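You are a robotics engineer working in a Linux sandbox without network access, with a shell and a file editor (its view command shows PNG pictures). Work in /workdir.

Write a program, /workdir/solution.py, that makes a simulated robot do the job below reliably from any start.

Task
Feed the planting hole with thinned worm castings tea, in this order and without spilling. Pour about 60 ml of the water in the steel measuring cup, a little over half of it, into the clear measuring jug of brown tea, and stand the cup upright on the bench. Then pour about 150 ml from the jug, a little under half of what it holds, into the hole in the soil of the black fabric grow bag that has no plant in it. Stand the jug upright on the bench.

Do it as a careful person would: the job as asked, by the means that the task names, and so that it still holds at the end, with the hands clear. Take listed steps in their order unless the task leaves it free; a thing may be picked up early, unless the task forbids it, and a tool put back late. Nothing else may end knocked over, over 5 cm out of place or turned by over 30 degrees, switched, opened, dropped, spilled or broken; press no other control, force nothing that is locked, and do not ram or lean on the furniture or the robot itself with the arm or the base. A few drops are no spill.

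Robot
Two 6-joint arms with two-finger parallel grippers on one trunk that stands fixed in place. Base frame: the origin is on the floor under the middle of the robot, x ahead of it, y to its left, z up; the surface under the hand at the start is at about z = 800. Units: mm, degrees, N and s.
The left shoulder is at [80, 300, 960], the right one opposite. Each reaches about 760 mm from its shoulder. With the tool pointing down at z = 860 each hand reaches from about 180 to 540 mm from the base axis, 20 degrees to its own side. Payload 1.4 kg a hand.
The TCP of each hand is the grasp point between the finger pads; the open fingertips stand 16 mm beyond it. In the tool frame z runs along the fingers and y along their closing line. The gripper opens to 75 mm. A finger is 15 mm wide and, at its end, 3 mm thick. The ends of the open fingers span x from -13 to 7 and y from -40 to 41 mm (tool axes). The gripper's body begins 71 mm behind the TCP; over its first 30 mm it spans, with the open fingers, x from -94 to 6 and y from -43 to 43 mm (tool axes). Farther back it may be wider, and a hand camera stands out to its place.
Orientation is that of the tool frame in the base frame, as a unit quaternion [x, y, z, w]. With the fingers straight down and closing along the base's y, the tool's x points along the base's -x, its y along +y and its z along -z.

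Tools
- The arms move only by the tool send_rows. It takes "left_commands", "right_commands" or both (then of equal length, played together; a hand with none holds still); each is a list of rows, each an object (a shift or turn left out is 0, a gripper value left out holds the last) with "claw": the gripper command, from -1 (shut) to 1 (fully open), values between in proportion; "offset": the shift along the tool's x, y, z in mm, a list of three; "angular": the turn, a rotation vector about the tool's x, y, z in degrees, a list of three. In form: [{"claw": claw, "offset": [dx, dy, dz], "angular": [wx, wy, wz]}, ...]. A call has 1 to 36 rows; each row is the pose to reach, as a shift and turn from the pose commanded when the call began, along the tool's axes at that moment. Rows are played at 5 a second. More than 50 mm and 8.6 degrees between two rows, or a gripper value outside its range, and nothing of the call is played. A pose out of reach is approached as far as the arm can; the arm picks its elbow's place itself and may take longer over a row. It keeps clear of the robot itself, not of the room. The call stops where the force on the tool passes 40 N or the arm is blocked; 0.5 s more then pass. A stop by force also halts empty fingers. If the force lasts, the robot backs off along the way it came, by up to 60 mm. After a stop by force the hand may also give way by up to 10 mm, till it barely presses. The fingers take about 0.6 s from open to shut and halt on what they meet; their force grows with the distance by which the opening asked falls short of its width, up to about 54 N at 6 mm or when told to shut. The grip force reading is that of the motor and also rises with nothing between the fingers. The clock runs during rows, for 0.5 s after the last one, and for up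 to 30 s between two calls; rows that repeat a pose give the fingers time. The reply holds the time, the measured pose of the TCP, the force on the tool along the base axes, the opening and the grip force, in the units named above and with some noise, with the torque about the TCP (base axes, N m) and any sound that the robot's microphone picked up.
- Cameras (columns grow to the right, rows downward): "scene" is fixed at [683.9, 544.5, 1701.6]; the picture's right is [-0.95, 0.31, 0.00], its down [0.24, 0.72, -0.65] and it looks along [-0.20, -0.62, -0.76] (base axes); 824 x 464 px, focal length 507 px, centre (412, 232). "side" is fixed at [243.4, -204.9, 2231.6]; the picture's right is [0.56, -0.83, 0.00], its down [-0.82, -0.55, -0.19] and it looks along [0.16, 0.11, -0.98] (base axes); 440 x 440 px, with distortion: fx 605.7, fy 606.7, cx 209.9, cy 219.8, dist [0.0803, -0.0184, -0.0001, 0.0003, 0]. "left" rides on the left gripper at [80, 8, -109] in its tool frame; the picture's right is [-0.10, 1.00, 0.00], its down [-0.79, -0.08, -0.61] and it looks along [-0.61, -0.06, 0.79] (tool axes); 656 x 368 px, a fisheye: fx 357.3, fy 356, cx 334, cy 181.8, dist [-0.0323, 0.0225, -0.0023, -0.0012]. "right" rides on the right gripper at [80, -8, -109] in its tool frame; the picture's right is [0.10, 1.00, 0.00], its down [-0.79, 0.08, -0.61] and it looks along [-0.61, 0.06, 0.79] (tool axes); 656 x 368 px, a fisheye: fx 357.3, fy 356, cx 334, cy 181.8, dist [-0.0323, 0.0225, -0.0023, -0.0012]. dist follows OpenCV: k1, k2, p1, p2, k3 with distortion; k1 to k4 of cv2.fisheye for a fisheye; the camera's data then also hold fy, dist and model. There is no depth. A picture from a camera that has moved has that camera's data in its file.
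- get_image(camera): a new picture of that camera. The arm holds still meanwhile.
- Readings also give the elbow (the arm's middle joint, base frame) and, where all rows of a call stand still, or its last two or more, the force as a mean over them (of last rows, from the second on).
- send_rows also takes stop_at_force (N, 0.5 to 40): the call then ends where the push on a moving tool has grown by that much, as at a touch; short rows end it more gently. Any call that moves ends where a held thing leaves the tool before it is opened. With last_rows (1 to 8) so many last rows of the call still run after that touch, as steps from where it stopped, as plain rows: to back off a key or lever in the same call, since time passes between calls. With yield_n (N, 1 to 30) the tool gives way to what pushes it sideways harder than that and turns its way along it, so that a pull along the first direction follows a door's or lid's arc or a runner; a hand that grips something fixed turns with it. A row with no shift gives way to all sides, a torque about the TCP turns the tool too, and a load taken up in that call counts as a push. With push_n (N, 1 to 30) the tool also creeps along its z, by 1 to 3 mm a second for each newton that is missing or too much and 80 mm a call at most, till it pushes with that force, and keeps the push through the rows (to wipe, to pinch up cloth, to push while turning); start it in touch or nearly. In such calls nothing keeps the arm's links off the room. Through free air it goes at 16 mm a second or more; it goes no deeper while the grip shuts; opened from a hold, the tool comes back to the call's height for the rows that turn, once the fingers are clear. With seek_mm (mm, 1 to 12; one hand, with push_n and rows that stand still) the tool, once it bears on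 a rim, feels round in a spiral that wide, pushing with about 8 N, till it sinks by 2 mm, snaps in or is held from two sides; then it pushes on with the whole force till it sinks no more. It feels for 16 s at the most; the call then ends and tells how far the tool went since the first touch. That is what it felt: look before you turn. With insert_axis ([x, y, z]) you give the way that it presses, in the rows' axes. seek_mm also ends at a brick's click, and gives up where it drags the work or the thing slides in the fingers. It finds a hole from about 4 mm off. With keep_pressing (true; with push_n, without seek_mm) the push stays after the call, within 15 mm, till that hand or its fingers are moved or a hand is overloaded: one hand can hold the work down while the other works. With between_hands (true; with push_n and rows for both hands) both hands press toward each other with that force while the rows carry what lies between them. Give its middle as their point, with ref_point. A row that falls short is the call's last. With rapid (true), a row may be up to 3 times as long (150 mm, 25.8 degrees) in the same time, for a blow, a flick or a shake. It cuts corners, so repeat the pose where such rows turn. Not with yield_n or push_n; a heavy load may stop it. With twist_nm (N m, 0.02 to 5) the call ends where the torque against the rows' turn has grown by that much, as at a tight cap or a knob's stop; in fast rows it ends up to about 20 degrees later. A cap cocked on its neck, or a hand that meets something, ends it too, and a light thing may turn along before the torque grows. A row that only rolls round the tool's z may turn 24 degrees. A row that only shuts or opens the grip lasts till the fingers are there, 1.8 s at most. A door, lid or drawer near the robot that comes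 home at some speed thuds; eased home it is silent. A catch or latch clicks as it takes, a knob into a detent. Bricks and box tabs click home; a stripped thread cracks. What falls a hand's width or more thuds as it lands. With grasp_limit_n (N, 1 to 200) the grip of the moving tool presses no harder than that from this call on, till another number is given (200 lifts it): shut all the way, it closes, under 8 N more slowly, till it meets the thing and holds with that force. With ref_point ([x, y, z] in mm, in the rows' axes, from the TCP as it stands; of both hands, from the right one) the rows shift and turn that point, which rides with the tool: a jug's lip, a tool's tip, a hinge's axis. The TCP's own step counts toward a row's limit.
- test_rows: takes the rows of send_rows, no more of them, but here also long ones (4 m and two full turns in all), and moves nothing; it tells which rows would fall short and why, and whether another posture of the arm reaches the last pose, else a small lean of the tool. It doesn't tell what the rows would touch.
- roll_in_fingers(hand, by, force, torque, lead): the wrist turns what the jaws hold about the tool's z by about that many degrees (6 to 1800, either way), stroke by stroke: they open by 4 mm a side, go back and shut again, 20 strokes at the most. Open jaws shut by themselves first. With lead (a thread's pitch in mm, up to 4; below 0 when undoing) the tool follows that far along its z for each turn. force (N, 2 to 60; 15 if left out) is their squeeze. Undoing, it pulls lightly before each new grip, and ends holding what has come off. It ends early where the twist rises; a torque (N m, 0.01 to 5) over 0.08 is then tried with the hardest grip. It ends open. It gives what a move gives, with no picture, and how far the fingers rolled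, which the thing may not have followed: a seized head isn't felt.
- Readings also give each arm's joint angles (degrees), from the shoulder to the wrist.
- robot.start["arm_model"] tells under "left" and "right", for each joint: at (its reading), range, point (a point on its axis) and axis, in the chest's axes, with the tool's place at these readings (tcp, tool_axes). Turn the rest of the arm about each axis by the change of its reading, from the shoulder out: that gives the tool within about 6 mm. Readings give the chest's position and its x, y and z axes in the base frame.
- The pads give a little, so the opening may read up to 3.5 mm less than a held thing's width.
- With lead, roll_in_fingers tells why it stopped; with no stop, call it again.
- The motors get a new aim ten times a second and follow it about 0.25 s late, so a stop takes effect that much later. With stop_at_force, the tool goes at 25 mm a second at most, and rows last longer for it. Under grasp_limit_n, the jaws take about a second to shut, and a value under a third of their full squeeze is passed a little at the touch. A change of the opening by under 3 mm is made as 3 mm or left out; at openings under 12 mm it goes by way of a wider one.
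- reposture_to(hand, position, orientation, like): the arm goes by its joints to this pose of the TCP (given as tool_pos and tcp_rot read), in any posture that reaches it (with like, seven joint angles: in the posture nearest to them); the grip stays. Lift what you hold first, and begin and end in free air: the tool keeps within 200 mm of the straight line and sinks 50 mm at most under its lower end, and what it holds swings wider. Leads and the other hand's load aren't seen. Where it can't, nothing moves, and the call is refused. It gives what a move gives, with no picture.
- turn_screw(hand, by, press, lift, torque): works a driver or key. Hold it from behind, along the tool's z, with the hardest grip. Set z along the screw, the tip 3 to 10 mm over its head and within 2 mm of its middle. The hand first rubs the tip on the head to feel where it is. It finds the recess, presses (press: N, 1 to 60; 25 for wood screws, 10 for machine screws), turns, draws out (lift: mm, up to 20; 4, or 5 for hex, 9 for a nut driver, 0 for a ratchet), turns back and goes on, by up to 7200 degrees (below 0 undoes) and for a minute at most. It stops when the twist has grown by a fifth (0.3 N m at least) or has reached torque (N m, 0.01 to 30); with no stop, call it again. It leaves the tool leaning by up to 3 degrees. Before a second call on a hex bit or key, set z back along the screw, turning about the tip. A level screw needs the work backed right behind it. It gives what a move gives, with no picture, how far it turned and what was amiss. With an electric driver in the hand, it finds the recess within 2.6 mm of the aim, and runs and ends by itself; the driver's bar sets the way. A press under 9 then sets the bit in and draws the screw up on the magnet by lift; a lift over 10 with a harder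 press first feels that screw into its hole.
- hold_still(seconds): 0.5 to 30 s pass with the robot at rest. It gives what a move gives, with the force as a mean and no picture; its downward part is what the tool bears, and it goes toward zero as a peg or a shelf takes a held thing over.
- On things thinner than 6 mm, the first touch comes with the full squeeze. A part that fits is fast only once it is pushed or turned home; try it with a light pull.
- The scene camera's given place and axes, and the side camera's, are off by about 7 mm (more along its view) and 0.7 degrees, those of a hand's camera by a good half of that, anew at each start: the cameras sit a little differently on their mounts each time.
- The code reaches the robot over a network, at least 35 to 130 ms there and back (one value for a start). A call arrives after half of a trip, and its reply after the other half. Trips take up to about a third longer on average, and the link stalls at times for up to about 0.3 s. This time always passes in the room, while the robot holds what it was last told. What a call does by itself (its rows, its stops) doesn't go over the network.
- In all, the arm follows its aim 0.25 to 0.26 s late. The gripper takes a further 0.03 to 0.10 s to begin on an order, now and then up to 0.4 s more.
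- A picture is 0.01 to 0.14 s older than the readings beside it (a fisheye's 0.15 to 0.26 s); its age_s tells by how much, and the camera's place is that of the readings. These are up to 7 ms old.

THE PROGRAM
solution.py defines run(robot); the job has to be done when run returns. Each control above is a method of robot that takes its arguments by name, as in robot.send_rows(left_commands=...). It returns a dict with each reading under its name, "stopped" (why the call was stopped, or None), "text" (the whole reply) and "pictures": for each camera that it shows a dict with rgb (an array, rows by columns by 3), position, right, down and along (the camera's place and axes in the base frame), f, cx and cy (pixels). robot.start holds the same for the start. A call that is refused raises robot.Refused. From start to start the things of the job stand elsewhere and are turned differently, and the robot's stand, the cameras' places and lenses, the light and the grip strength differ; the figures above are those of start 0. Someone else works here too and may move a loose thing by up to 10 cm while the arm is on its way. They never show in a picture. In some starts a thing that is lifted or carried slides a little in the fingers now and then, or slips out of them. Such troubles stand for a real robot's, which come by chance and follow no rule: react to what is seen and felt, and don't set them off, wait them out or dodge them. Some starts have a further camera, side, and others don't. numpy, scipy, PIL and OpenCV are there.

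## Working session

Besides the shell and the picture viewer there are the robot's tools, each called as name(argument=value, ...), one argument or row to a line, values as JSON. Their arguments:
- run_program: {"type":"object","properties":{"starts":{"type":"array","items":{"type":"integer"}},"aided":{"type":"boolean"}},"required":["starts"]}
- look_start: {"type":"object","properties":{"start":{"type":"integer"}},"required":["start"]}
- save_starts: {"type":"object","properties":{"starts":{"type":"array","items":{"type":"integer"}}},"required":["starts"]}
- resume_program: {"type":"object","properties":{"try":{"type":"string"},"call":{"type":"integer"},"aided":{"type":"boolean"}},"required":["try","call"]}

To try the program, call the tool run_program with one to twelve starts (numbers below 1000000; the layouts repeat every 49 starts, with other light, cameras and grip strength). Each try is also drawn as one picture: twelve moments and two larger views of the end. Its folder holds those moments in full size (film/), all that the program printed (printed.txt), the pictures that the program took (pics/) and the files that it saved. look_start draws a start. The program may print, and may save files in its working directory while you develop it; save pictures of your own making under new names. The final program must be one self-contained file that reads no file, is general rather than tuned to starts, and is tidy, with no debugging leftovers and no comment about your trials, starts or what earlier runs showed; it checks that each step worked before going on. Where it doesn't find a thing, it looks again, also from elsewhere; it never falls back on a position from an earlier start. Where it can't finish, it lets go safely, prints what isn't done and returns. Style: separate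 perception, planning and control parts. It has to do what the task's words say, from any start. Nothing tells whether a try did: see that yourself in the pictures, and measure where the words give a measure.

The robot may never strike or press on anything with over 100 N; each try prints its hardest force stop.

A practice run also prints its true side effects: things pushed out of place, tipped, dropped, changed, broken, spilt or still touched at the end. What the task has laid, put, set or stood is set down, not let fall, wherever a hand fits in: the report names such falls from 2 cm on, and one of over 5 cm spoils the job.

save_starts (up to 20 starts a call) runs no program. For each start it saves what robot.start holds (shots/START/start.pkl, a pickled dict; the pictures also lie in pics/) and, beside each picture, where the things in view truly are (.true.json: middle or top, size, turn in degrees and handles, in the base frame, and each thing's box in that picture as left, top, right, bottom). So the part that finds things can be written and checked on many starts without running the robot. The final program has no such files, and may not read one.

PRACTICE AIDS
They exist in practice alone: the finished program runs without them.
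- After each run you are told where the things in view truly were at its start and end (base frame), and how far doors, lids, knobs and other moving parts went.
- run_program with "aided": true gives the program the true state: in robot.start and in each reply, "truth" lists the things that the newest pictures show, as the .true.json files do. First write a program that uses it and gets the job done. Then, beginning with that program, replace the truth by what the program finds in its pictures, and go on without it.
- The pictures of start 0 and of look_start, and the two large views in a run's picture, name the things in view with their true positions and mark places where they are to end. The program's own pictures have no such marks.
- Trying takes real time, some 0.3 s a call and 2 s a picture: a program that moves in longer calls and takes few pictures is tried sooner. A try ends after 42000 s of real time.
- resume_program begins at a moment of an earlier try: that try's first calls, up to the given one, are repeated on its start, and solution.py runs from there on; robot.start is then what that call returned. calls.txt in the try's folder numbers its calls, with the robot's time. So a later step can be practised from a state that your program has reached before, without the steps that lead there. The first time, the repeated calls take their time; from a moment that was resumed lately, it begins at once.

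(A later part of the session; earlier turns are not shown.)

View /tmp/m.png

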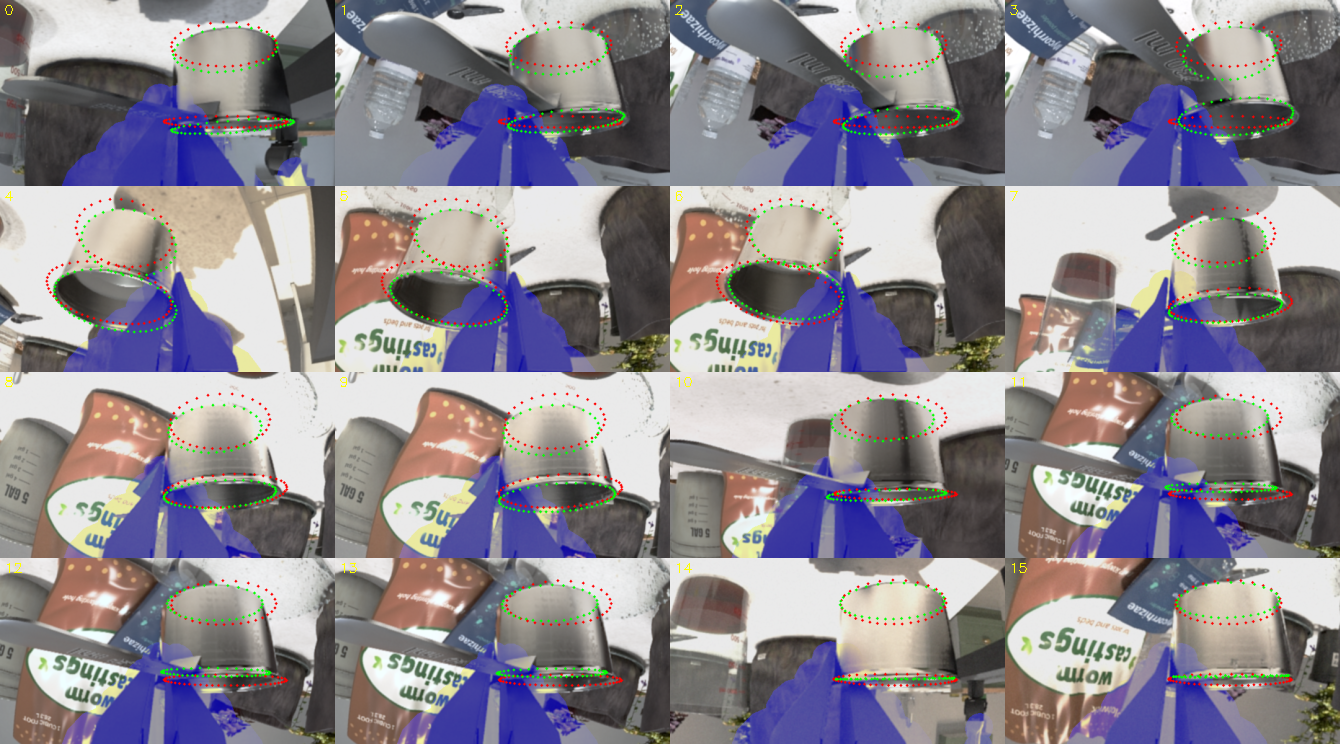

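```bash
cd /workdir && wc -l src/* dev/hooks.py && cat src/a_geometry.py src/b_robot.py src/c_shapes.py
```

```text
  113 src/a_geometry.py
   87 src/b_robot.py
   85 src/c_shapes.py
  444 src/d_perception.py
  301 src/e_planning.py
   97 src/f_control.py
  439 src/g_job.py
  108 dev/hooks.py
 1674 total
"""Thin the worm castings tea with water from the cup, then feed the planting hole with it.

Parts: geometry, the robot's model, the things' shapes, perception, planning, control, the job.
Lengths are in mm, angles in degrees and volumes in ml; a pose is a 4 x 4 matrix.
"""
from copy import copy
from dataclasses import dataclass

import cv2
import numpy as np
from scipy import ndimage
from scipy.spatial.transform import Rotation


class Trouble(Exception):
    """A step could not be done."""


# ======================================================================================
# Geometry. The functions also take stacks of angles, points and poses.
# ======================================================================================

def shift(x, y, z):
    offset = np.stack(np.broadcast_arrays(x, y, z), -1)
    pose = np.tile(np.eye(4), offset.shape[:-1] + (1, 1))
    pose[..., :3, 3] = offset
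    return pose


def turn(axis, degrees):
    i, j = {"x": (1, 2), "y": (2, 0), "z": (0, 1)}[axis]
    angle = np.radians(degrees)
    pose = np.tile(np.eye(4), np.shape(angle) + (1, 1))
    pose[..., i, i] = pose[..., j, j] = np.cos(angle)
    pose[..., j, i] = np.sin(angle)
    pose[..., i, j] = -np.sin(angle)
    return pose


def pose_of(axes, origin):
    pose = np.eye(4)
    pose[:3, :3], pose[:3, 3] = axes, origin
    return pose


def nudge(six):
    """The pose of a shift followed by a rotation vector."""
    if np.ndim(six) == 1:
        return pose_of(cv2.Rodrigues(np.radians(six[3:]))[0], six[:3])
    poses = shift(*six[:, :3].T)
    poses[:, :3, :3] = Rotation.from_rotvec(six[:, 3:], degrees=True).as_matrix()
    return poses


def inverse(pose):
    back = np.zeros_like(pose)
    back[..., :3, :3] = np.swapaxes(pose[..., :3, :3], -1, -2)
    back[..., :3, 3] = -(back[..., :3, :3] @ pose[..., :3, 3:])[..., 0]
    back[..., 3, 3] = 1
    return back


def place(pose, points):
    """Points (n x 3) of a pose's frame, in the frame that the pose is given in."""
    return np.asarray(points, float) @ np.swapaxes(pose[..., :3, :3], -1, -2) + pose[..., None, :3, 3]


def length(vectors):
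    return np.linalg.norm(vectors, axis=-1)


def wrap(degrees):
    return (degrees + 180) % 360 - 180


def bearing(vector):
    return np.degrees(np.arctan2(vector[..., 1], vector[..., 0]))


def tilt_of(pose):
    return np.degrees(np.arccos(np.clip(pose[..., 2, 2], -1, 1)))


def angle_between(a, b):
    trace = (a[..., :3, :3] * b[..., :3, :3]).sum((-1, -2))
    return np.degrees(np.arccos(np.clip((trace - 1) / 2, -1, 1)))


def polar(radius, degrees, z):
    angle = np.radians(degrees)
    return np.stack(np.broadcast_arrays(radius * np.cos(angle), radius * np.sin(angle), z), -1)


def circle(radius, z, count):
    return polar(radius, np.arange(count) * 360 / count, z)


def grid(*axes):
    """Every combination of the axes' values, as one flat array per axis."""
    return [a.ravel() for a in np.meshgrid(*axes, indexing="ij")]


def blend(a, b, count=12):
    """Poses on the straight way from one pose to another."""
    spin = Rotation.from_matrix(a[:3, :3].T @ b[:3, :3]).as_rotvec()
    return np.array([pose_of(a[:3, :3] @ cv2.Rodrigues(spin * u)[0], a[:3, 3] * (1 - u) + b[:3, 3] * u)
                     for u in np.linspace(0, 1, count)])


def resample(path, known, wanted):
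    return np.stack([np.interp(wanted, known, column) for column in np.transpose(path)], -1)


# ======================================================================================
# The robot's model
# ======================================================================================

UPPER_ARM, FOREARM, ELBOW_BEND, WRIST, HAND_LENGTH, HAND_OFFSET = 264.0, 252.3, 13.75, 75.0, 165.3, 44.0
SHOULDER_OFFSET = 20.0
JOINT_LOW = np.array([-148, -88, 18, -88, -80, -118.0])
JOINT_HIGH = np.array([148, 118, 175, 88, 80, 118.0])
FULL_OPENING = 75.0

# Balls (x, y, z, radius) that cover the arm, each in its link's frame; a finger's y counts from its pad.
UPPER_ARM_BALLS = np.array([(0, 0, 120, 50), (0, 0, 190, 50), (0, 0, 264, 65.0)])
FOREARM_BALLS = np.array([(-40, 0, 50, 55), (-35, 0, 120, 48), (-18, 0, 185, 45), (0, 0, 252, 48.0)])
WRIST_BALLS = np.array([(0, 0, 40, 42), (0, 0, 75, 42), (-45, 0, 75, 38.0)])
HAND_BALLS = np.array([(-44, 0, -125, 36), (-72, 25, -86, 24), (-72, -25, -86, 24), (-15, 28, -86, 24),
                       (-15, -28, -86, 24), (-12, 0, -84, 24), (85, 0, -109, 26), (48, 0, -122, 14),
                       (14, 0, -125, 14.0)])
FINGER_BALLS = np.array([(-64, 18, -62, 26), (-18, 20, -58, 26), (-38, 12, -36, 18), (-13, 14, -32, 19),
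                         (-7, 7, -10, 13), (-2, 2, 8, 9.0)])


class Arm:
    """Kinematics of one arm. Joint angles are the motors'; the links stand `bias` from them."""

    def __init__(self, side):
        self.side = side
        self.sign = 1 if side == "right" else -1
        self.base = np.array([60.0, -300.0 * self.sign, 960.0])
        self.bias = np.zeros(6)
        self.mount = np.eye(4)  # pose of the hand's camera in the tool frame
        self.opening = FULL_OPENING

    def frames(self, q, bias=None):
        """Frames of the upper arm, forearm, wrist, hand and tool."""
        q = np.moveaxis(q + (self.bias if bias is None else bias), -1, 0)
        upper = shift(*self.base) @ turn("z", q[0]) @ shift(SHOULDER_OFFSET, 0, 0) @ turn("y", q[1])
        fore = upper @ shift(0, 0, UPPER_ARM) @ turn("y", q[2] - ELBOW_BEND)
        wrist = fore @ shift(0, 0, FOREARM) @ turn("y", q[3] + ELBOW_BEND)
        hand = wrist @ shift(0, 0, WRIST) @ turn("x", q[4])
        return upper, fore, wrist, hand, hand @ turn("z", q[5]) @ shift(HAND_OFFSET, 0, HAND_LENGTH)

    def tool(self, q, bias=None):
        return self.frames(q, bias)[-1]

    def solve(self, tool, bias=None):
        """Joint angles for a tool pose, and how far (in degrees) they are from any limit."""
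        axes = tool[..., :3, :3]
        wrist = tool[..., :3, 3] - axes @ [HAND_OFFSET, 0, HAND_LENGTH] - self.base
        yaw = np.radians(bearing(wrist))
        out, across = polar(1, np.degrees(yaw), 0), polar(1, np.degrees(yaw) + 90, 0)
        fingers = axes[..., 2]
        swing = -np.arcsin(np.clip((fingers * across).sum(-1), -1, 1))
        pitch = np.arctan2((fingers * out).sum(-1), fingers[..., 2])
        pitch = np.where(pitch < -0.5, pitch + 2 * np.pi, pitch)
        unrolled = polar(np.cos(pitch), np.degrees(yaw), -np.sin(pitch))
        roll = np.arctan2(-(unrolled * axes[..., 1]).sum(-1), (unrolled * axes[..., 0]).sum(-1))
        far = length(wrist[..., :2]) - SHOULDER_OFFSET - WRIST * np.sin(pitch)
        high = wrist[..., 2] - WRIST * np.cos(pitch)
        span = np.hypot(far, high)
        elbow = np.arccos(np.clip((span ** 2 - UPPER_ARM ** 2 - FOREARM ** 2) / (2 * UPPER_ARM * FOREARM), -1, 1))
        shoulder = np.arctan2(far, high) - np.arctan2(FOREARM * np.sin(elbow), UPPER_ARM + FOREARM * np.cos(elbow))
        q = np.degrees(np.stack([yaw, shoulder, elbow, pitch - shoulder - elbow, swing, roll], -1))
        q = q + [0, 0, ELBOW_BEND, -ELBOW_BEND, 0, 0] - (self.bias if bias is None else bias)
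        return q, np.where(span < UPPER_ARM + FOREARM, self.leeway(q).min(-1), -90)

    @staticmethod
    def leeway(q):
        return np.minimum(q - JOINT_LOW, JOINT_HIGH - q)

    def balls(self, q, opening=None):
        """Centres and radii of the balls that cover the arm; the fingers' come last."""
        upper, fore, wrist, _, tool = self.frames(q)
        finger = FINGER_BALLS + [0, (self.opening if opening is None else opening) / 2, 0, 0]
        parts = [(upper, UPPER_ARM_BALLS), (fore, FOREARM_BALLS), (wrist, WRIST_BALLS), (tool, HAND_BALLS),
                 (tool, finger), (tool, finger * [1, -1, 1, 1])]
        return (np.concatenate([place(frame, balls[:, :3]) for frame, balls in parts], -2),
                np.concatenate([balls[:, 3] for _, balls in parts]))

    def torques(self, q, weight, point):
        """The joint torques (N m) that bear a weight (N) at a point of the tool frame."""
        upper, fore, wrist, hand, tool = self.frames(q)
        at = place(tool, [point])[..., 0, :]
        hinges = ((upper, 1), (fore, 1), (wrist, 1), (hand, 0), (hand, 2))
        levers = [np.cross(link[..., :3, axis], at - link[..., :3, 3])[..., 2] for link, axis in hinges]
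        return np.stack([0 * levers[0]] + levers, -1) * np.asarray(weight)[..., None] / 1000


# ======================================================================================
# The things' shapes. A thing's frame is at the middle of its foot, z up, x along its handle.
# ======================================================================================

BENCH = 800.0
SOLID = -1e4  # inner radius of a ring that has no hole


@dataclass(frozen=True)
class Cone:
    """The part of a thing that shows dark against the bench; its radius at height z is radius + flare * z."""
    radius: float
    flare: float
    floor: float
    top: float
    top_spread: float
    roughness: float  # how far it is from that shape, as a share of its size
    shine: float = 0.0  # how much an edge counts that is brighter inside


@dataclass(frozen=True, eq=False)
class Shape:
    name: str
    height: float
    rim: float  # radius
    cone: Cone
    rings: tuple  # upright rings (x, inner radius, outer radius, top) that cover it


@dataclass(frozen=True, eq=False)
class Vessel(Shape):
    taper: float  # how far the wall leans out
    pinch_depth: float  # how far under the rim it is held
    skin: np.ndarray  # points on its outside
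    weight: float  # N, when empty
    carry_tilt: float  # it can lean this far without losing a drop
    strokes: list  # straight edges of its handle and spout
    faintness: float  # how faint those may be in a picture
    bowl: tuple  # its inside: radius at height 0, flare, floor, and the lip's distance from the axis


CUP = Vessel("cup", 52.0, 39.0, Cone(39, 0, 52, 52, 0.1, 0.002, shine=0.8),
             ((0, SOLID, 40, 52), (56, SOLID, 16, 52), (84, SOLID, 16, 52), (110, SOLID, 16, 52)),
             taper=2.0, pinch_depth=10.0, weight=0.7, carry_tilt=12.0, faintness=0.02, bowl=(36, 0.04, 2, 38),
             strokes=[[(46, 8.5 * side, 51), (115, 11 * side, 51)] for side in (-1, 1)],
             skin=np.vstack([circle(37, 0, 10), circle(39, 52, 10), [(65, 0, 50), (95, 0, 50), (123, 0, 50)]]))
JUG = Vessel("jug", 144.5, 59.5, Cone(46.46, 0.08, 5.2, 46, 8, 0),
             ((0, 56, 61, 145), (0, SOLID, 58, 100), (-58, SOLID, 15, 145), (82, SOLID, 20, 142)),
             taper=4.5, pinch_depth=26.0, weight=1.5, carry_tilt=42.0, faintness=0.008, bowl=(46.46, 0.08, 5.2, 72),
             strokes=[[(x0, y0 * side, z0), (x1, y1 * side, z1)] for side in (-1, 1) for x0, y0, z0, x1, y1, z1 in (
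                 (101, 11, 122, 100, 11, 75), (100, 11, 75, 98, 11, 30), (89, 11, 118, 88, 11, 30),
                 (60, 11, 141, 90, 11, 139), (-58, 16, 144, -71, 3, 144))],
             skin=np.vstack([circle(48, 0, 12), circle(54, 72, 12), circle(60, 145, 12),
                             [(-72, 0, 144), (98, 0, 28), (100, 0, 80), (101, 0, 135)]]))
BAG = Shape("bag", 236.0, 157.0, Cone(153, 0.03, 10, 230, 4, 0.03),
            ((0, 137, 177, 246), (0, 100, 170, 155), (0, SOLID, 170, 50)))

SPOUT = np.array([-72.0, 0.0, 144.0])
WATER_WEIGHT = 0.00981  # N per ml


def tea_radius(z):
    return JUG.cone.radius + JUG.cone.flare * z


def tea_volume(level):
    return np.pi * (tea_radius(level) ** 3 - tea_radius(JUG.cone.floor) ** 3) / (3 * JUG.cone.flare) / 1000


def tea_level(volume):
    levels = np.arange(JUG.height)
    return float(np.interp(volume, tea_volume(levels), levels))


def pouring_tilt(shape, volume):
    """The tilt at which a vessel has room for just so much behind its lip."""
    radius, flare, floor, lip = shape.bowl
    tilts = np.arange(89.0, 10.0, -0.5)
    z = np.arange(floor + 0.25, shape.height, 0.5)
    shore = lip - (shape.height - z) / np.tan(np.radians(tilts))[:, None]
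    half_arc = np.arccos(np.clip(shore / (radius + flare * z), -1, 1))
    kept = ((radius + flare * z) ** 2 * (half_arc - np.sin(2 * half_arc) / 2)).sum(1) * 0.5 / 1000
    return float(np.interp(volume, kept, tilts))
```

```bash
cd /workdir && cat src/d_perception.py
```

```text
# ======================================================================================
# Perception. Outlines of the things are fitted to edges in the pictures. All the sightings
# together tell where the things are and how the arms' joints and the cameras are off.
# ======================================================================================

class Unknown:
    """Some numbers to be estimated, with a first guess and its spread."""

    def __init__(self, guess, spread):
        self.guess = np.array(guess, float)
        self.spread = np.broadcast_to(np.array(spread, float), self.guess.shape)
        self.value = self.guess.copy()


def adjust(sightings, unknowns, rounds=3):
    """Fit the unknowns to the sightings by robust least squares."""
    unknowns = list(dict.fromkeys(unknowns))
    ends = np.cumsum([len(u.value) for u in unknowns])
    columns = {u: np.arange(end - len(u.value), end) for u, end in zip(unknowns, ends)}
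    blocks = []
    for sighting in sightings:
        mine = [u for u in sighting.unknowns() if u in columns]
        misfit, slopes = sighting.misfit(), []
        for unknown in mine:
            for k in range(len(unknown.value)):
                unknown.value[k] += 0.01
                slopes.append((sighting.misfit() - misfit) / 0.01)
                unknown.value[k] -= 0.01
        if mine:
            blocks.append((sighting, np.concatenate([columns[u] for u in mine]), np.array(slopes)))
    firmness = np.concatenate([u.spread for u in unknowns]) ** -2.0
    for done in range(rounds):
        normal = np.diag(firmness)
        pull = firmness * np.concatenate([u.value - u.guess for u in unknowns])
        for sighting, index, slopes in blocks:
            misfit = sighting.misfit()
            scale = max(sighting.noise, 1.5 * np.median(np.abs(misfit)))
            weighted = slopes / (1 + (misfit / scale) ** 2) / sighting.noise ** 2 / EDGES_PER_CLUE
            normal[np.ix_(index, index)] += weighted @ slopes.T
            pull[index] += weighted @ misfit
        step = np.linalg.solve(normal, pull)
        for unknown in unknowns:
            unknown.value -= step[columns[unknown]]


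EDGES_PER_CLUE = 6  # neighbouring edge points err alike, so this many count as one


def sample(image, pixels):
    return ndimage.map_coordinates(image, [pixels[..., 1], pixels[..., 0]], order=1, mode="nearest")


class Camera:
    """A camera's lens and its seat, in the room or on an arm's tool."""

    def __init__(self, name, data, arm=None, reading=np.eye(4)):
        self.name, self.arm = name, arm
        self.size = np.array(data["rgb"].shape[1::-1])
        self.focal = np.array([data["f"], data.get("fy", data["f"])])
        self.centre = np.array([data["cx"], data["cy"]])
        self.dist = np.array(data.get("dist", np.zeros(5)), float)
        self.fisheye = data.get("model") == "fisheye"
        u, _, v = np.linalg.svd(np.stack([data["right"], data["down"], data["along"]], 1))
        self.given = inverse(reading) @ pose_of(u @ v, data["position"])
        self.error = Unknown(np.zeros(6), (2.5, 2.5, 4, 0.3, 0.3, 0.3) if arm else (5, 5, 9, 0.5, 0.5, 0.5))
        self.bias = None
        self.open_view = np.ones(self.size[::-1], np.uint8)
        if arm:
            self.bias = Unknown(np.zeros(6), (1.3, 1.8, 1.8, 2.8, 1.8, 1.8))
            arm.bias = self.bias.value
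            centres, radii = arm.balls(np.zeros(6), FULL_OPENING)
            self.open_view = self.unhidden(place(inverse(arm.tool(np.zeros(6)) @ self.given), centres), radii)

    def seat(self):
        return self.given @ nudge(self.error.value)

    def project(self, points):
        """Pixels of points in the camera's frame; those far out of view land outside the picture."""
        k, off_axis = self.dist, length(points[..., :2]) + 1e-9
        angle = np.arctan2(off_axis, points[..., 2])
        if self.fisheye:
            t = np.minimum(angle, 1.3) ** 2
            radius = angle * (1 + t * (k[0] + t * (k[1] + t * (k[2] + t * k[3]))))
        else:
            t = np.tan(np.minimum(angle, 0.8)) ** 2
            radius = np.tan(np.minimum(angle, 1.4)) * (1 + t * (k[0] + t * (k[1] + t * k[4])))
        return points[..., :2] * (radius / off_axis)[..., None] * self.focal + self.centre

    def unhidden(self, centres, radii):
        """Mask of the pixels that balls in the camera's frame leave free."""
        mask = np.ones(self.size[::-1], np.uint8)
        for centre, radius in zip(centres, radii + 2):
            if length(centre) > 1.2 * radius and centre[2] > radius:
                facing = turn("z", bearing(centre)) @ turn("y", np.degrees(np.arccos(centre[2] / length(centre))))
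                rim = place(facing, circle(radius, np.sqrt(centre @ centre - radius ** 2), 16))
                cv2.fillConvexPoly(mask, cv2.convexHull(self.project(rim).astype(np.int32)), 0)
        return mask

    def covers(self, pixels, mask, border=4):
        inside = ((pixels > border) & (pixels < self.size - 1 - border)).all(-1)
        at = np.clip(pixels.round().astype(int), 0, self.size - 1)
        return inside & (mask[at[..., 1], at[..., 0]] > 0)

    def shows(self, points):
        return self.covers(self.project(points), self.open_view, border=20)


class Picture:
    """A picture, the joint angles that it was taken at, and the parts of it that the arms leave free."""

    def __init__(self, camera, rgb, q, centres, radii):
        self.camera, self.q = camera, q
        self.wobble = Unknown(np.zeros(6), (0.15, 0.15, 0.15, 0.3, 0.4, 0.9)) if camera.arm else None  # backlash
        self.free = camera.unhidden(place(inverse(self.pose()), centres), radii)
        rgb = cv2.GaussianBlur(rgb.astype(np.float32), (0, 0), 0.7)
        bright = rgb[..., 1] >= np.percentile(rgb[..., 1], 90)
        self.rgb = rgb / np.median(rgb[bright], 0)  # the bench comes out about white
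        self.shade = self.rgb[..., 1].copy()

    def pose(self):
        camera = self.camera
        if camera.arm is None:
            return camera.seat()
        return camera.arm.tool(self.q + self.wobble.value) @ camera.seat()

    def project(self, points):
        return self.camera.project(place(inverse(self.pose()), points))

    def covers(self, pixels):
        return self.camera.covers(pixels, self.free)

    def unknowns(self):
        return [u for u in (self.camera.error, self.camera.bias, self.wobble) if u is not None]

    def slopes(self, blur, faint):
        """The brightness gradient, scaled to length one at edges that are well over `faint`."""
        down, right = np.gradient(np.log(cv2.GaussianBlur(self.shade, (0, 0), blur) + 0.15))
        norm = np.sqrt(down ** 2 + right ** 2 + faint ** 2)
        return right / norm, down / norm

    def across(self, points, ahead):
        """Pixels of points on curves, and the unit normals to the right of the way towards `ahead`."""
        pixels, onward = self.project(points), self.project(ahead)
        along = onward - pixels
        return pixels, along[..., ::-1] * [-1, 1] / (length(along)[..., None] + 1e-9)

    def alignment(self, points, ahead, blur, faint):
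        """How well (up to 1) lines in the picture run through points towards `ahead`, and which points show."""
        pixels, normals = self.across(points, ahead)
        right, down = self.slopes(0.6, faint)
        cos2, sin2 = (sample(cv2.GaussianBlur(part, (0, 0), blur), pixels)
                      for part in (right ** 2 - down ** 2, 2 * right * down))
        visible = self.covers(pixels)
        x, y = np.moveaxis(normals, -1, 0)
        return (cos2 * (x ** 2 - y ** 2) + sin2 * 2 * x * y) * visible, visible


YAWS = np.arange(-180, 180, 2.0)
# How free a thing's x, y, z and its two leans are in a fit.
STANDING, LIFTED = (300, 300, 0.3, 0.05, 0.05), (30, 30, 30, 0.05, 0.05)
PUT, UNMOVED = (6, 6, 0.3, 0.05, 0.05), (0.02, 0.02, 0.02, 0.01, 0.01)
ROUGHLY_SEEN, WELL_SEEN = (60, 60, 30, 3, 3), (30, 30, 4, 0.7, 0.7)


class Thing:
    """Where a thing is believed to be: its foot's position and its lean, the top of its cone, and its yaw."""

    def __init__(self, shape, position, freedom=STANDING, top=None):
        self.shape = shape
        self.stand = Unknown([*position, 0, 0][:5], freedom)
        self.top = top or Unknown([shape.cone.top], shape.cone.top_spread)
        self.yaw, self.yaw_hint = 0.0, np.zeros(len(YAWS))

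    @property
    def position(self):
        return self.stand.value[:3].copy()

    def pose(self):
        return shift(*self.position) @ turn("z", self.yaw)

    def surface(self, azimuth, fraction):
        cone = self.shape.cone
        pose, top = nudge(np.r_[self.stand.value, 0]), self.top.value[0]
        if self.shape is JUG:  # the tea stays level
            top = top - polar(tea_radius(top), azimuth, 0) @ pose[2, :3]
        z = cone.floor + fraction * (top - cone.floor)
        return place(pose, polar(cone.radius + cone.flare * z, azimuth, z))

    def outline(self, picture, count, offset=np.zeros(3)):
        """Points of the cone's outline: azimuths, fractions of the height, pixels, outward normals, visibility."""
        cone = self.shape.cone
        eye = picture.pose()[:3, 3] - self.position - offset
        reach = (cone.radius + cone.flare * eye[..., 2:]) / length(eye[..., :2])[..., None]
        near = np.degrees(np.arccos(np.clip(reach, -1, 1)))  # half the arc of the foot that shows
        around = np.linspace(-180, 180, count, endpoint=False) + 0 * near
        rungs = np.linspace(0.2, 0.8, count // 12 if cone.top > cone.floor else 0)
        sides = np.repeat([-1, 1], len(rungs)) * near
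        azimuth = bearing(eye)[..., None] + np.concatenate([around, sides], -1)
        fraction = np.concatenate([np.abs(around) >= near, np.tile(rungs, 2) + 0 * near], -1)
        real = np.concatenate([np.isfinite(around), np.abs(sides) > 20], -1)
        pixels, normals = picture.across(self.surface(azimuth, fraction) + offset[..., None, :],
                                         self.surface(azimuth + 0.5, fraction) + offset[..., None, :])
        return azimuth, fraction, pixels, normals, real & picture.covers(pixels)


class Sighting:
    """The edges found along a thing's outline in a picture, within `reach` pixels of where it should be."""

    def __init__(self, picture, thing, reach):
        self.picture, self.thing = picture, thing
        azimuth, fraction, pixels, normals, visible = thing.outline(picture, 72)
        steps = np.arange(-reach - 1, reach + 1.01, 0.5)
        rise = np.gradient(sample(picture.shade, pixels[:, None] + steps[:, None] * normals[:, None]), 0.5, axis=1)
        rise = np.maximum(rise, -thing.shape.cone.shine ** 3 * rise)
        before, here, after = rise[:, :-2], rise[:, 1:-1], rise[:, 2:]
        peaks = np.where((here >= before) & (here > after), here * np.exp(-0.5 * (steps[1:-1] / reach) ** 2), 0)
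        pick = np.arange(len(pixels)), peaks.argmax(1)
        before, here, after = before[pick], here[pick], after[pick]
        offset = steps[1:-1][pick[1]] + 0.25 * np.clip((before - after) / (before - 2 * here + after - 1e-9), -2, 2)
        found = visible & (peaks[pick] > 0.012)
        self.azimuth, self.fraction, self.normals = azimuth[found], fraction[found], normals[found]
        self.edges = (pixels + offset[:, None] * normals)[found]
        self.visible = visible.mean()
        self.size = np.sqrt(cv2.contourArea(cv2.convexHull(pixels.astype(np.float32))) / np.pi)  # radius in pixels
        self.noise = 0.3 + thing.shape.cone.roughness * self.size
        self.count = max(visible.sum(), 1)

    def unknowns(self):
        return self.picture.unknowns() + [self.thing.stand, self.thing.top]

    def misfit(self):
        pixels = self.picture.project(self.thing.surface(self.azimuth, self.fraction))
        return ((pixels - self.edges) * self.normals).sum(-1)

    def agreement(self):
        """The share of the visible outline that lies on an edge."""
        return (np.abs(self.misfit()) < 2.5 * self.noise).sum() / self.count


def likeness(picture, shape, pixels):
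    """How well (0 to 1) the colours inside outlines suit a thing: dark bag, red-brown tea, shiny grey cup."""
    middle = pixels.mean(-2, keepdims=True)
    inside = np.concatenate([middle + part * (pixels[..., k::3, :] - middle)
                             for k, part in enumerate((0.3, 0.6, 0.85))], -2)
    red, green, blue = (sample(picture.rgb[..., k], inside) for k in range(3))
    redness, yellowness = (red - green) / (red + green + 0.1), (green - blue) / (green + blue + 0.15)
    if shape is BAG:
        return np.interp(np.percentile(red, 80, axis=-1), (0.35, 0.55), (1, 0))
    if shape is JUG:
        return (np.interp(redness.mean(-1), (0.02, 0.06), (0, 1)) * np.interp(yellowness.mean(-1), (0.05, 0.12), (1, 0))
                * np.interp(np.percentile(green, 85, axis=-1), (0.55, 0.8), (1, 0)))
    return (np.interp(np.abs(redness).mean(-1), (0.04, 0.07), (1, 0))
            * np.interp(np.abs(yellowness).mean(-1), (0.05, 0.09), (1, 0))
            * np.interp(green.std(-1), (0.04, 0.1), (0, 1)) * np.interp(green.mean(-1), (0.2, 0.3), (0, 1)))


def edge_match(picture, shape, pixels, normals, visible, blur):
    """How well (0 to 1) outlines run along edges that are darker inside."""
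    right, down = picture.slopes(blur, 0.015)
    rising = (sample(right, pixels) * normals[..., 0] + sample(down, pixels) * normals[..., 1]) * visible
    return (np.maximum(rising, -shape.cone.shine * rising) ** 3).sum(-1) / np.maximum(visible.sum(-1), 0.7 * visible.shape[-1])


def handle_match(picture, thing):
    """For each of YAWS, how well the edges of a vessel's handle and spout lie along lines in the picture."""
    strokes = np.array(thing.shape.strokes, float)
    part = np.linspace(0.05, 0.95, 8)[:, None, None]
    points = (strokes[:, 0] + part * (strokes[:, 1] - strokes[:, 0])).reshape(-1, 3)
    ahead = points + np.tile(strokes[:, 1] - strokes[:, 0], (len(part), 1)) / 50
    poses = nudge(np.r_[thing.stand.value, 0]) @ turn("z", YAWS)
    return picture.alignment(place(poses, points), place(poses, ahead), 1.0, thing.shape.faintness)[0].mean(-1)


def close_fit(picture, shape, pose, pivot, spread):
    """Fit the rim, foot and sides of a vessel near the camera, moving `pose` along and about the axes of `pivot`
    by about `spread`. Gives how well (up to 1) they follow lines in the picture, and the pose."""
    eye = place(inverse(pose), picture.pose()[None, :3, 3])[0]
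    foot = shape.rim - 1 - shape.height * np.tan(np.radians(shape.taper))
    near = np.degrees(np.arccos(min(shape.rim / length(eye[:2]), 1)))
    around, front = np.arange(0, 360, 10), bearing(eye) + np.linspace(-near, near, 16)
    sides, z = grid(bearing(eye) + np.array([-near, near]), np.linspace(0.15, 0.8, 10) * shape.height)
    points, ahead = (np.vstack([polar(shape.rim, around + step, shape.height - 1), polar(foot, front + step, 0),
                                polar(foot + (z + step) * np.tan(np.radians(shape.taper)), sides, z + step)])
                     for step in (0, 1))
    rng, best = np.random.default_rng(0), np.zeros((1, 6))
    for part, blur in ((1, 4), (0.4, 3), (0.25, 2), (0.15, 1.5), (0.08, 1), (0.04, 1)):
        moves = best[rng.integers(len(best), size=2500)] + part * rng.normal(size=(2500, 6))
        poses = pivot @ nudge(moves * spread) @ inverse(pivot) @ pose
        aligned, visible = picture.alignment(place(poses, points), place(poses, ahead), blur, shape.faintness)
        match = aligned.sum(-1) / np.maximum(visible.sum(-1), np.median(visible.sum(-1)).clip(20))
        order = np.argsort(0.006 * (moves ** 2).sum(-1) - match)[:40]
        best = moves[order]
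    return match[order[0]], poses[order[0]]


def scan(picture, shape, low, high, top=None):
    """The likeliest positions of a thing in a box of space."""
    step = shape.cone.radius / 8
    spots = np.stack(grid(*(np.arange(a, b + 1, size) for a, b, size in zip(low, high, (step, step, 30)))), -1)
    spots = spots[picture.camera.covers(picture.project(spots + [0, 0, shape.cone.top / 2]), 1 | picture.free)]
    if not len(spots):
        return []
    scale = picture.camera.focal[0] / np.median(length(spots - picture.pose()[:3, 3]))
    _, _, pixels, normals, visible = Thing(shape, np.zeros(3), top=top).outline(picture, 24, spots)
    score = edge_match(picture, shape, pixels, normals, visible, np.clip(0.4 * step * scale, 1, 4))
    hopeful = np.argsort(-score)[:2500]
    score, pixels, spots = score[hopeful] * likeness(picture, shape, pixels[hopeful]), pixels[hopeful], spots[hopeful]
    found = []
    while len(found) < 5 and score.max() > 0.3:
        best = score.argmax()
        found.append(spots[best])
        score[length(pixels.mean(-2) - pixels[best].mean(-2)) < 0.2 * shape.cone.radius * scale] = 0
    return found


def trace(picture, shape, position, freedom, top=None):
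    """Fit a thing's outline, from about `position`, to this picture alone. Gives its merit and the sighting."""
    probe = Thing(shape, position, freedom, None if top is None else Unknown(top.value, shape.cone.top_spread))
    size = Sighting(picture, probe, 2).size
    for part in (0.1, 0.06, 0.04, 0.03):
        sighting = Sighting(picture, probe, max(part * size, 1.5) + size * shape.cone.roughness)
        if len(sighting.edges) < 30:
            return 0.0, sighting
        adjust([sighting], [probe.stand, probe.top], 4)
    _, _, pixels, normals, visible = probe.outline(picture, 72)
    merit = (edge_match(picture, shape, pixels, normals, visible, 0.6 + size * shape.cone.roughness) * sighting.agreement()
             * likeness(picture, shape, pixels))
    if shape is CUP:
        merit *= np.interp(handle_match(picture, probe).max(), (0.1, 0.5), (0.6, 1))
    return merit, sighting


WORK_LOW, WORK_HIGH = np.array([200, -600, BENCH]), np.array([800, 500, BENCH])
GOOD_MERIT = 0.42


class Scene:
    """What is known of the things, and all the sightings that it rests on."""

    def __init__(self):
        self.things = {}
        self.sightings = []
        self.pictures = []

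    def sightings_of(self, shape):
        return [s for s in self.sightings if s.thing.stand is self.things[shape].stand]

    def search(self, picture, shape, near=None, within=130, freedom=None):
        """The best sighting of a thing in a picture, anywhere on the bench or near a position; or None."""
        camera = picture.camera
        rough = camera.arm is not None and len({s.picture for s in self.sightings if s.picture.camera is camera}) < 2
        low, high = (WORK_LOW, WORK_HIGH) if near is None else (near - [within, within, 0], near + [within, within, 0])
        depth = np.array([0, 0, 30 if rough else 0])
        top = self.things[shape].top if shape in self.things else None
        starts = scan(picture, shape, low - 3 * depth[::-1] - depth, high + 3 * depth[::-1] + depth, top)
        starts += [] if near is None else [near]
        traced = [trace(picture, shape, start, freedom or (ROUGHLY_SEEN if rough else WELL_SEEN), top) for start in starts]
        merit, sighting = max(traced, key=lambda pair: pair[0], default=(0, None))
        return sighting if merit > GOOD_MERIT else None

    def _unknowns(self):
        return list(dict.fromkeys(u for s in self.sightings for u in s.unknowns()))

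    def _strain(self):
        return sum((((u.value - u.guess) / u.spread) ** 2).sum() for u in self._unknowns())

    def _admit(self, sighting, thing):
        """Add a sighting of a thing, unless it contradicts the others."""
        before = self._strain()
        sighting.thing = thing
        self.sightings.append(sighting)
        saved = [(u, u.value.copy()) for u in self._unknowns()]
        for _ in range(2):
            adjust(self.sightings, self._unknowns())
        if self._strain() < before + 50 and sighting.agreement() > 0.5:
            return True
        self.sightings.pop()
        for unknown, value in saved:
            unknown.value[:] = value
        return False

    def look_for(self, picture, shape):
        """Update a thing from a picture; tells whether it showed. One that has moved starts a new record."""
        known = self.things.get(shape)
        sighting = known and self.search(picture, shape, known.position) or self.search(picture, shape)
        if sighting is None:
            return False
        x, y, _ = sighting.thing.position
        if known and self._admit(sighting, known):
            return True
        thing = Thing(shape, (x, y, BENCH), top=known and known.top)
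        if not self._admit(sighting, thing):
            return False
        thing.yaw = known.yaw if known else 0.0
        self.things[shape] = thing
        return True

    def orient(self, shape):
        """Find a vessel's yaw from its sightings; tells by how much it beats any other."""
        thing = self.things[shape]
        votes = sum((handle_match(s.picture, thing) for s in self.sightings_of(shape)), thing.yaw_hint)
        votes = ndimage.gaussian_filter1d(votes, 1.0, mode="wrap")
        thing.yaw = YAWS[votes.argmax()]
        return votes.max() - votes[np.abs(wrap(YAWS - thing.yaw)) > 24].max()

    def put(self, shape, pose):
        """Note that a hand has stood a vessel at this pose."""
        thing = Thing(shape, (*pose[:2, 3], BENCH), PUT, self.things[shape].top)
        thing.yaw = bearing(pose[:3, 0])
        thing.yaw_hint = 3 * np.exp(-0.5 * (wrap(YAWS - thing.yaw) / 8) ** 2)
        self.things[shape] = thing

    @property
    def tea(self):
        return tea_volume(self.things[JUG].top.value[0])

    def refill(self, volume):
        """Note that the jug now holds this much."""
        self.things[JUG] = copy(self.things[JUG])
        self.things[JUG].top = Unknown([tea_level(volume)], 1)

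    def bare(self, points):
        """Which points at the bench's height have shown as bare bench, or have had a vessel on them."""
        points = points * [1, 1, 0] + [0, 0, BENCH]
        bare = np.zeros(points.shape[:-1], bool)
        for picture in self.pictures:
            pixels = picture.project(points)
            colour = np.stack([sample(picture.rgb[..., k], pixels) for k in range(3)], -1)
            bare |= picture.covers(pixels) & (colour.min(-1) > 0.6) & (np.ptp(colour, axis=-1) < 0.15)
        for thing in {s.thing for s in self.sightings if s.thing.shape is not BAG}:
            bare |= length(points - thing.position) < thing.shape.rim + 15
        return bare

    def gauge(self, picture, stand, least, most, freedom):
        """The jug's tea in a picture, from about this stand and between these volumes: merit and fitted thing."""
        traced = []
        for level in np.arange(tea_level(least), tea_level(most) + 4, 4):
            top = Unknown([level], JUG.cone.top_spread)
            starts = [stand] + ([] if freedom is UNMOVED else scan(picture, JUG, stand - [40, 40, 0], stand + [40, 40, 0], top)[:1])
            traced += [trace(picture, JUG, start, freedom, top) for start in starts]
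        merit, sighting = max(traced, key=lambda pair: pair[0])
        return merit, sighting.thing
```

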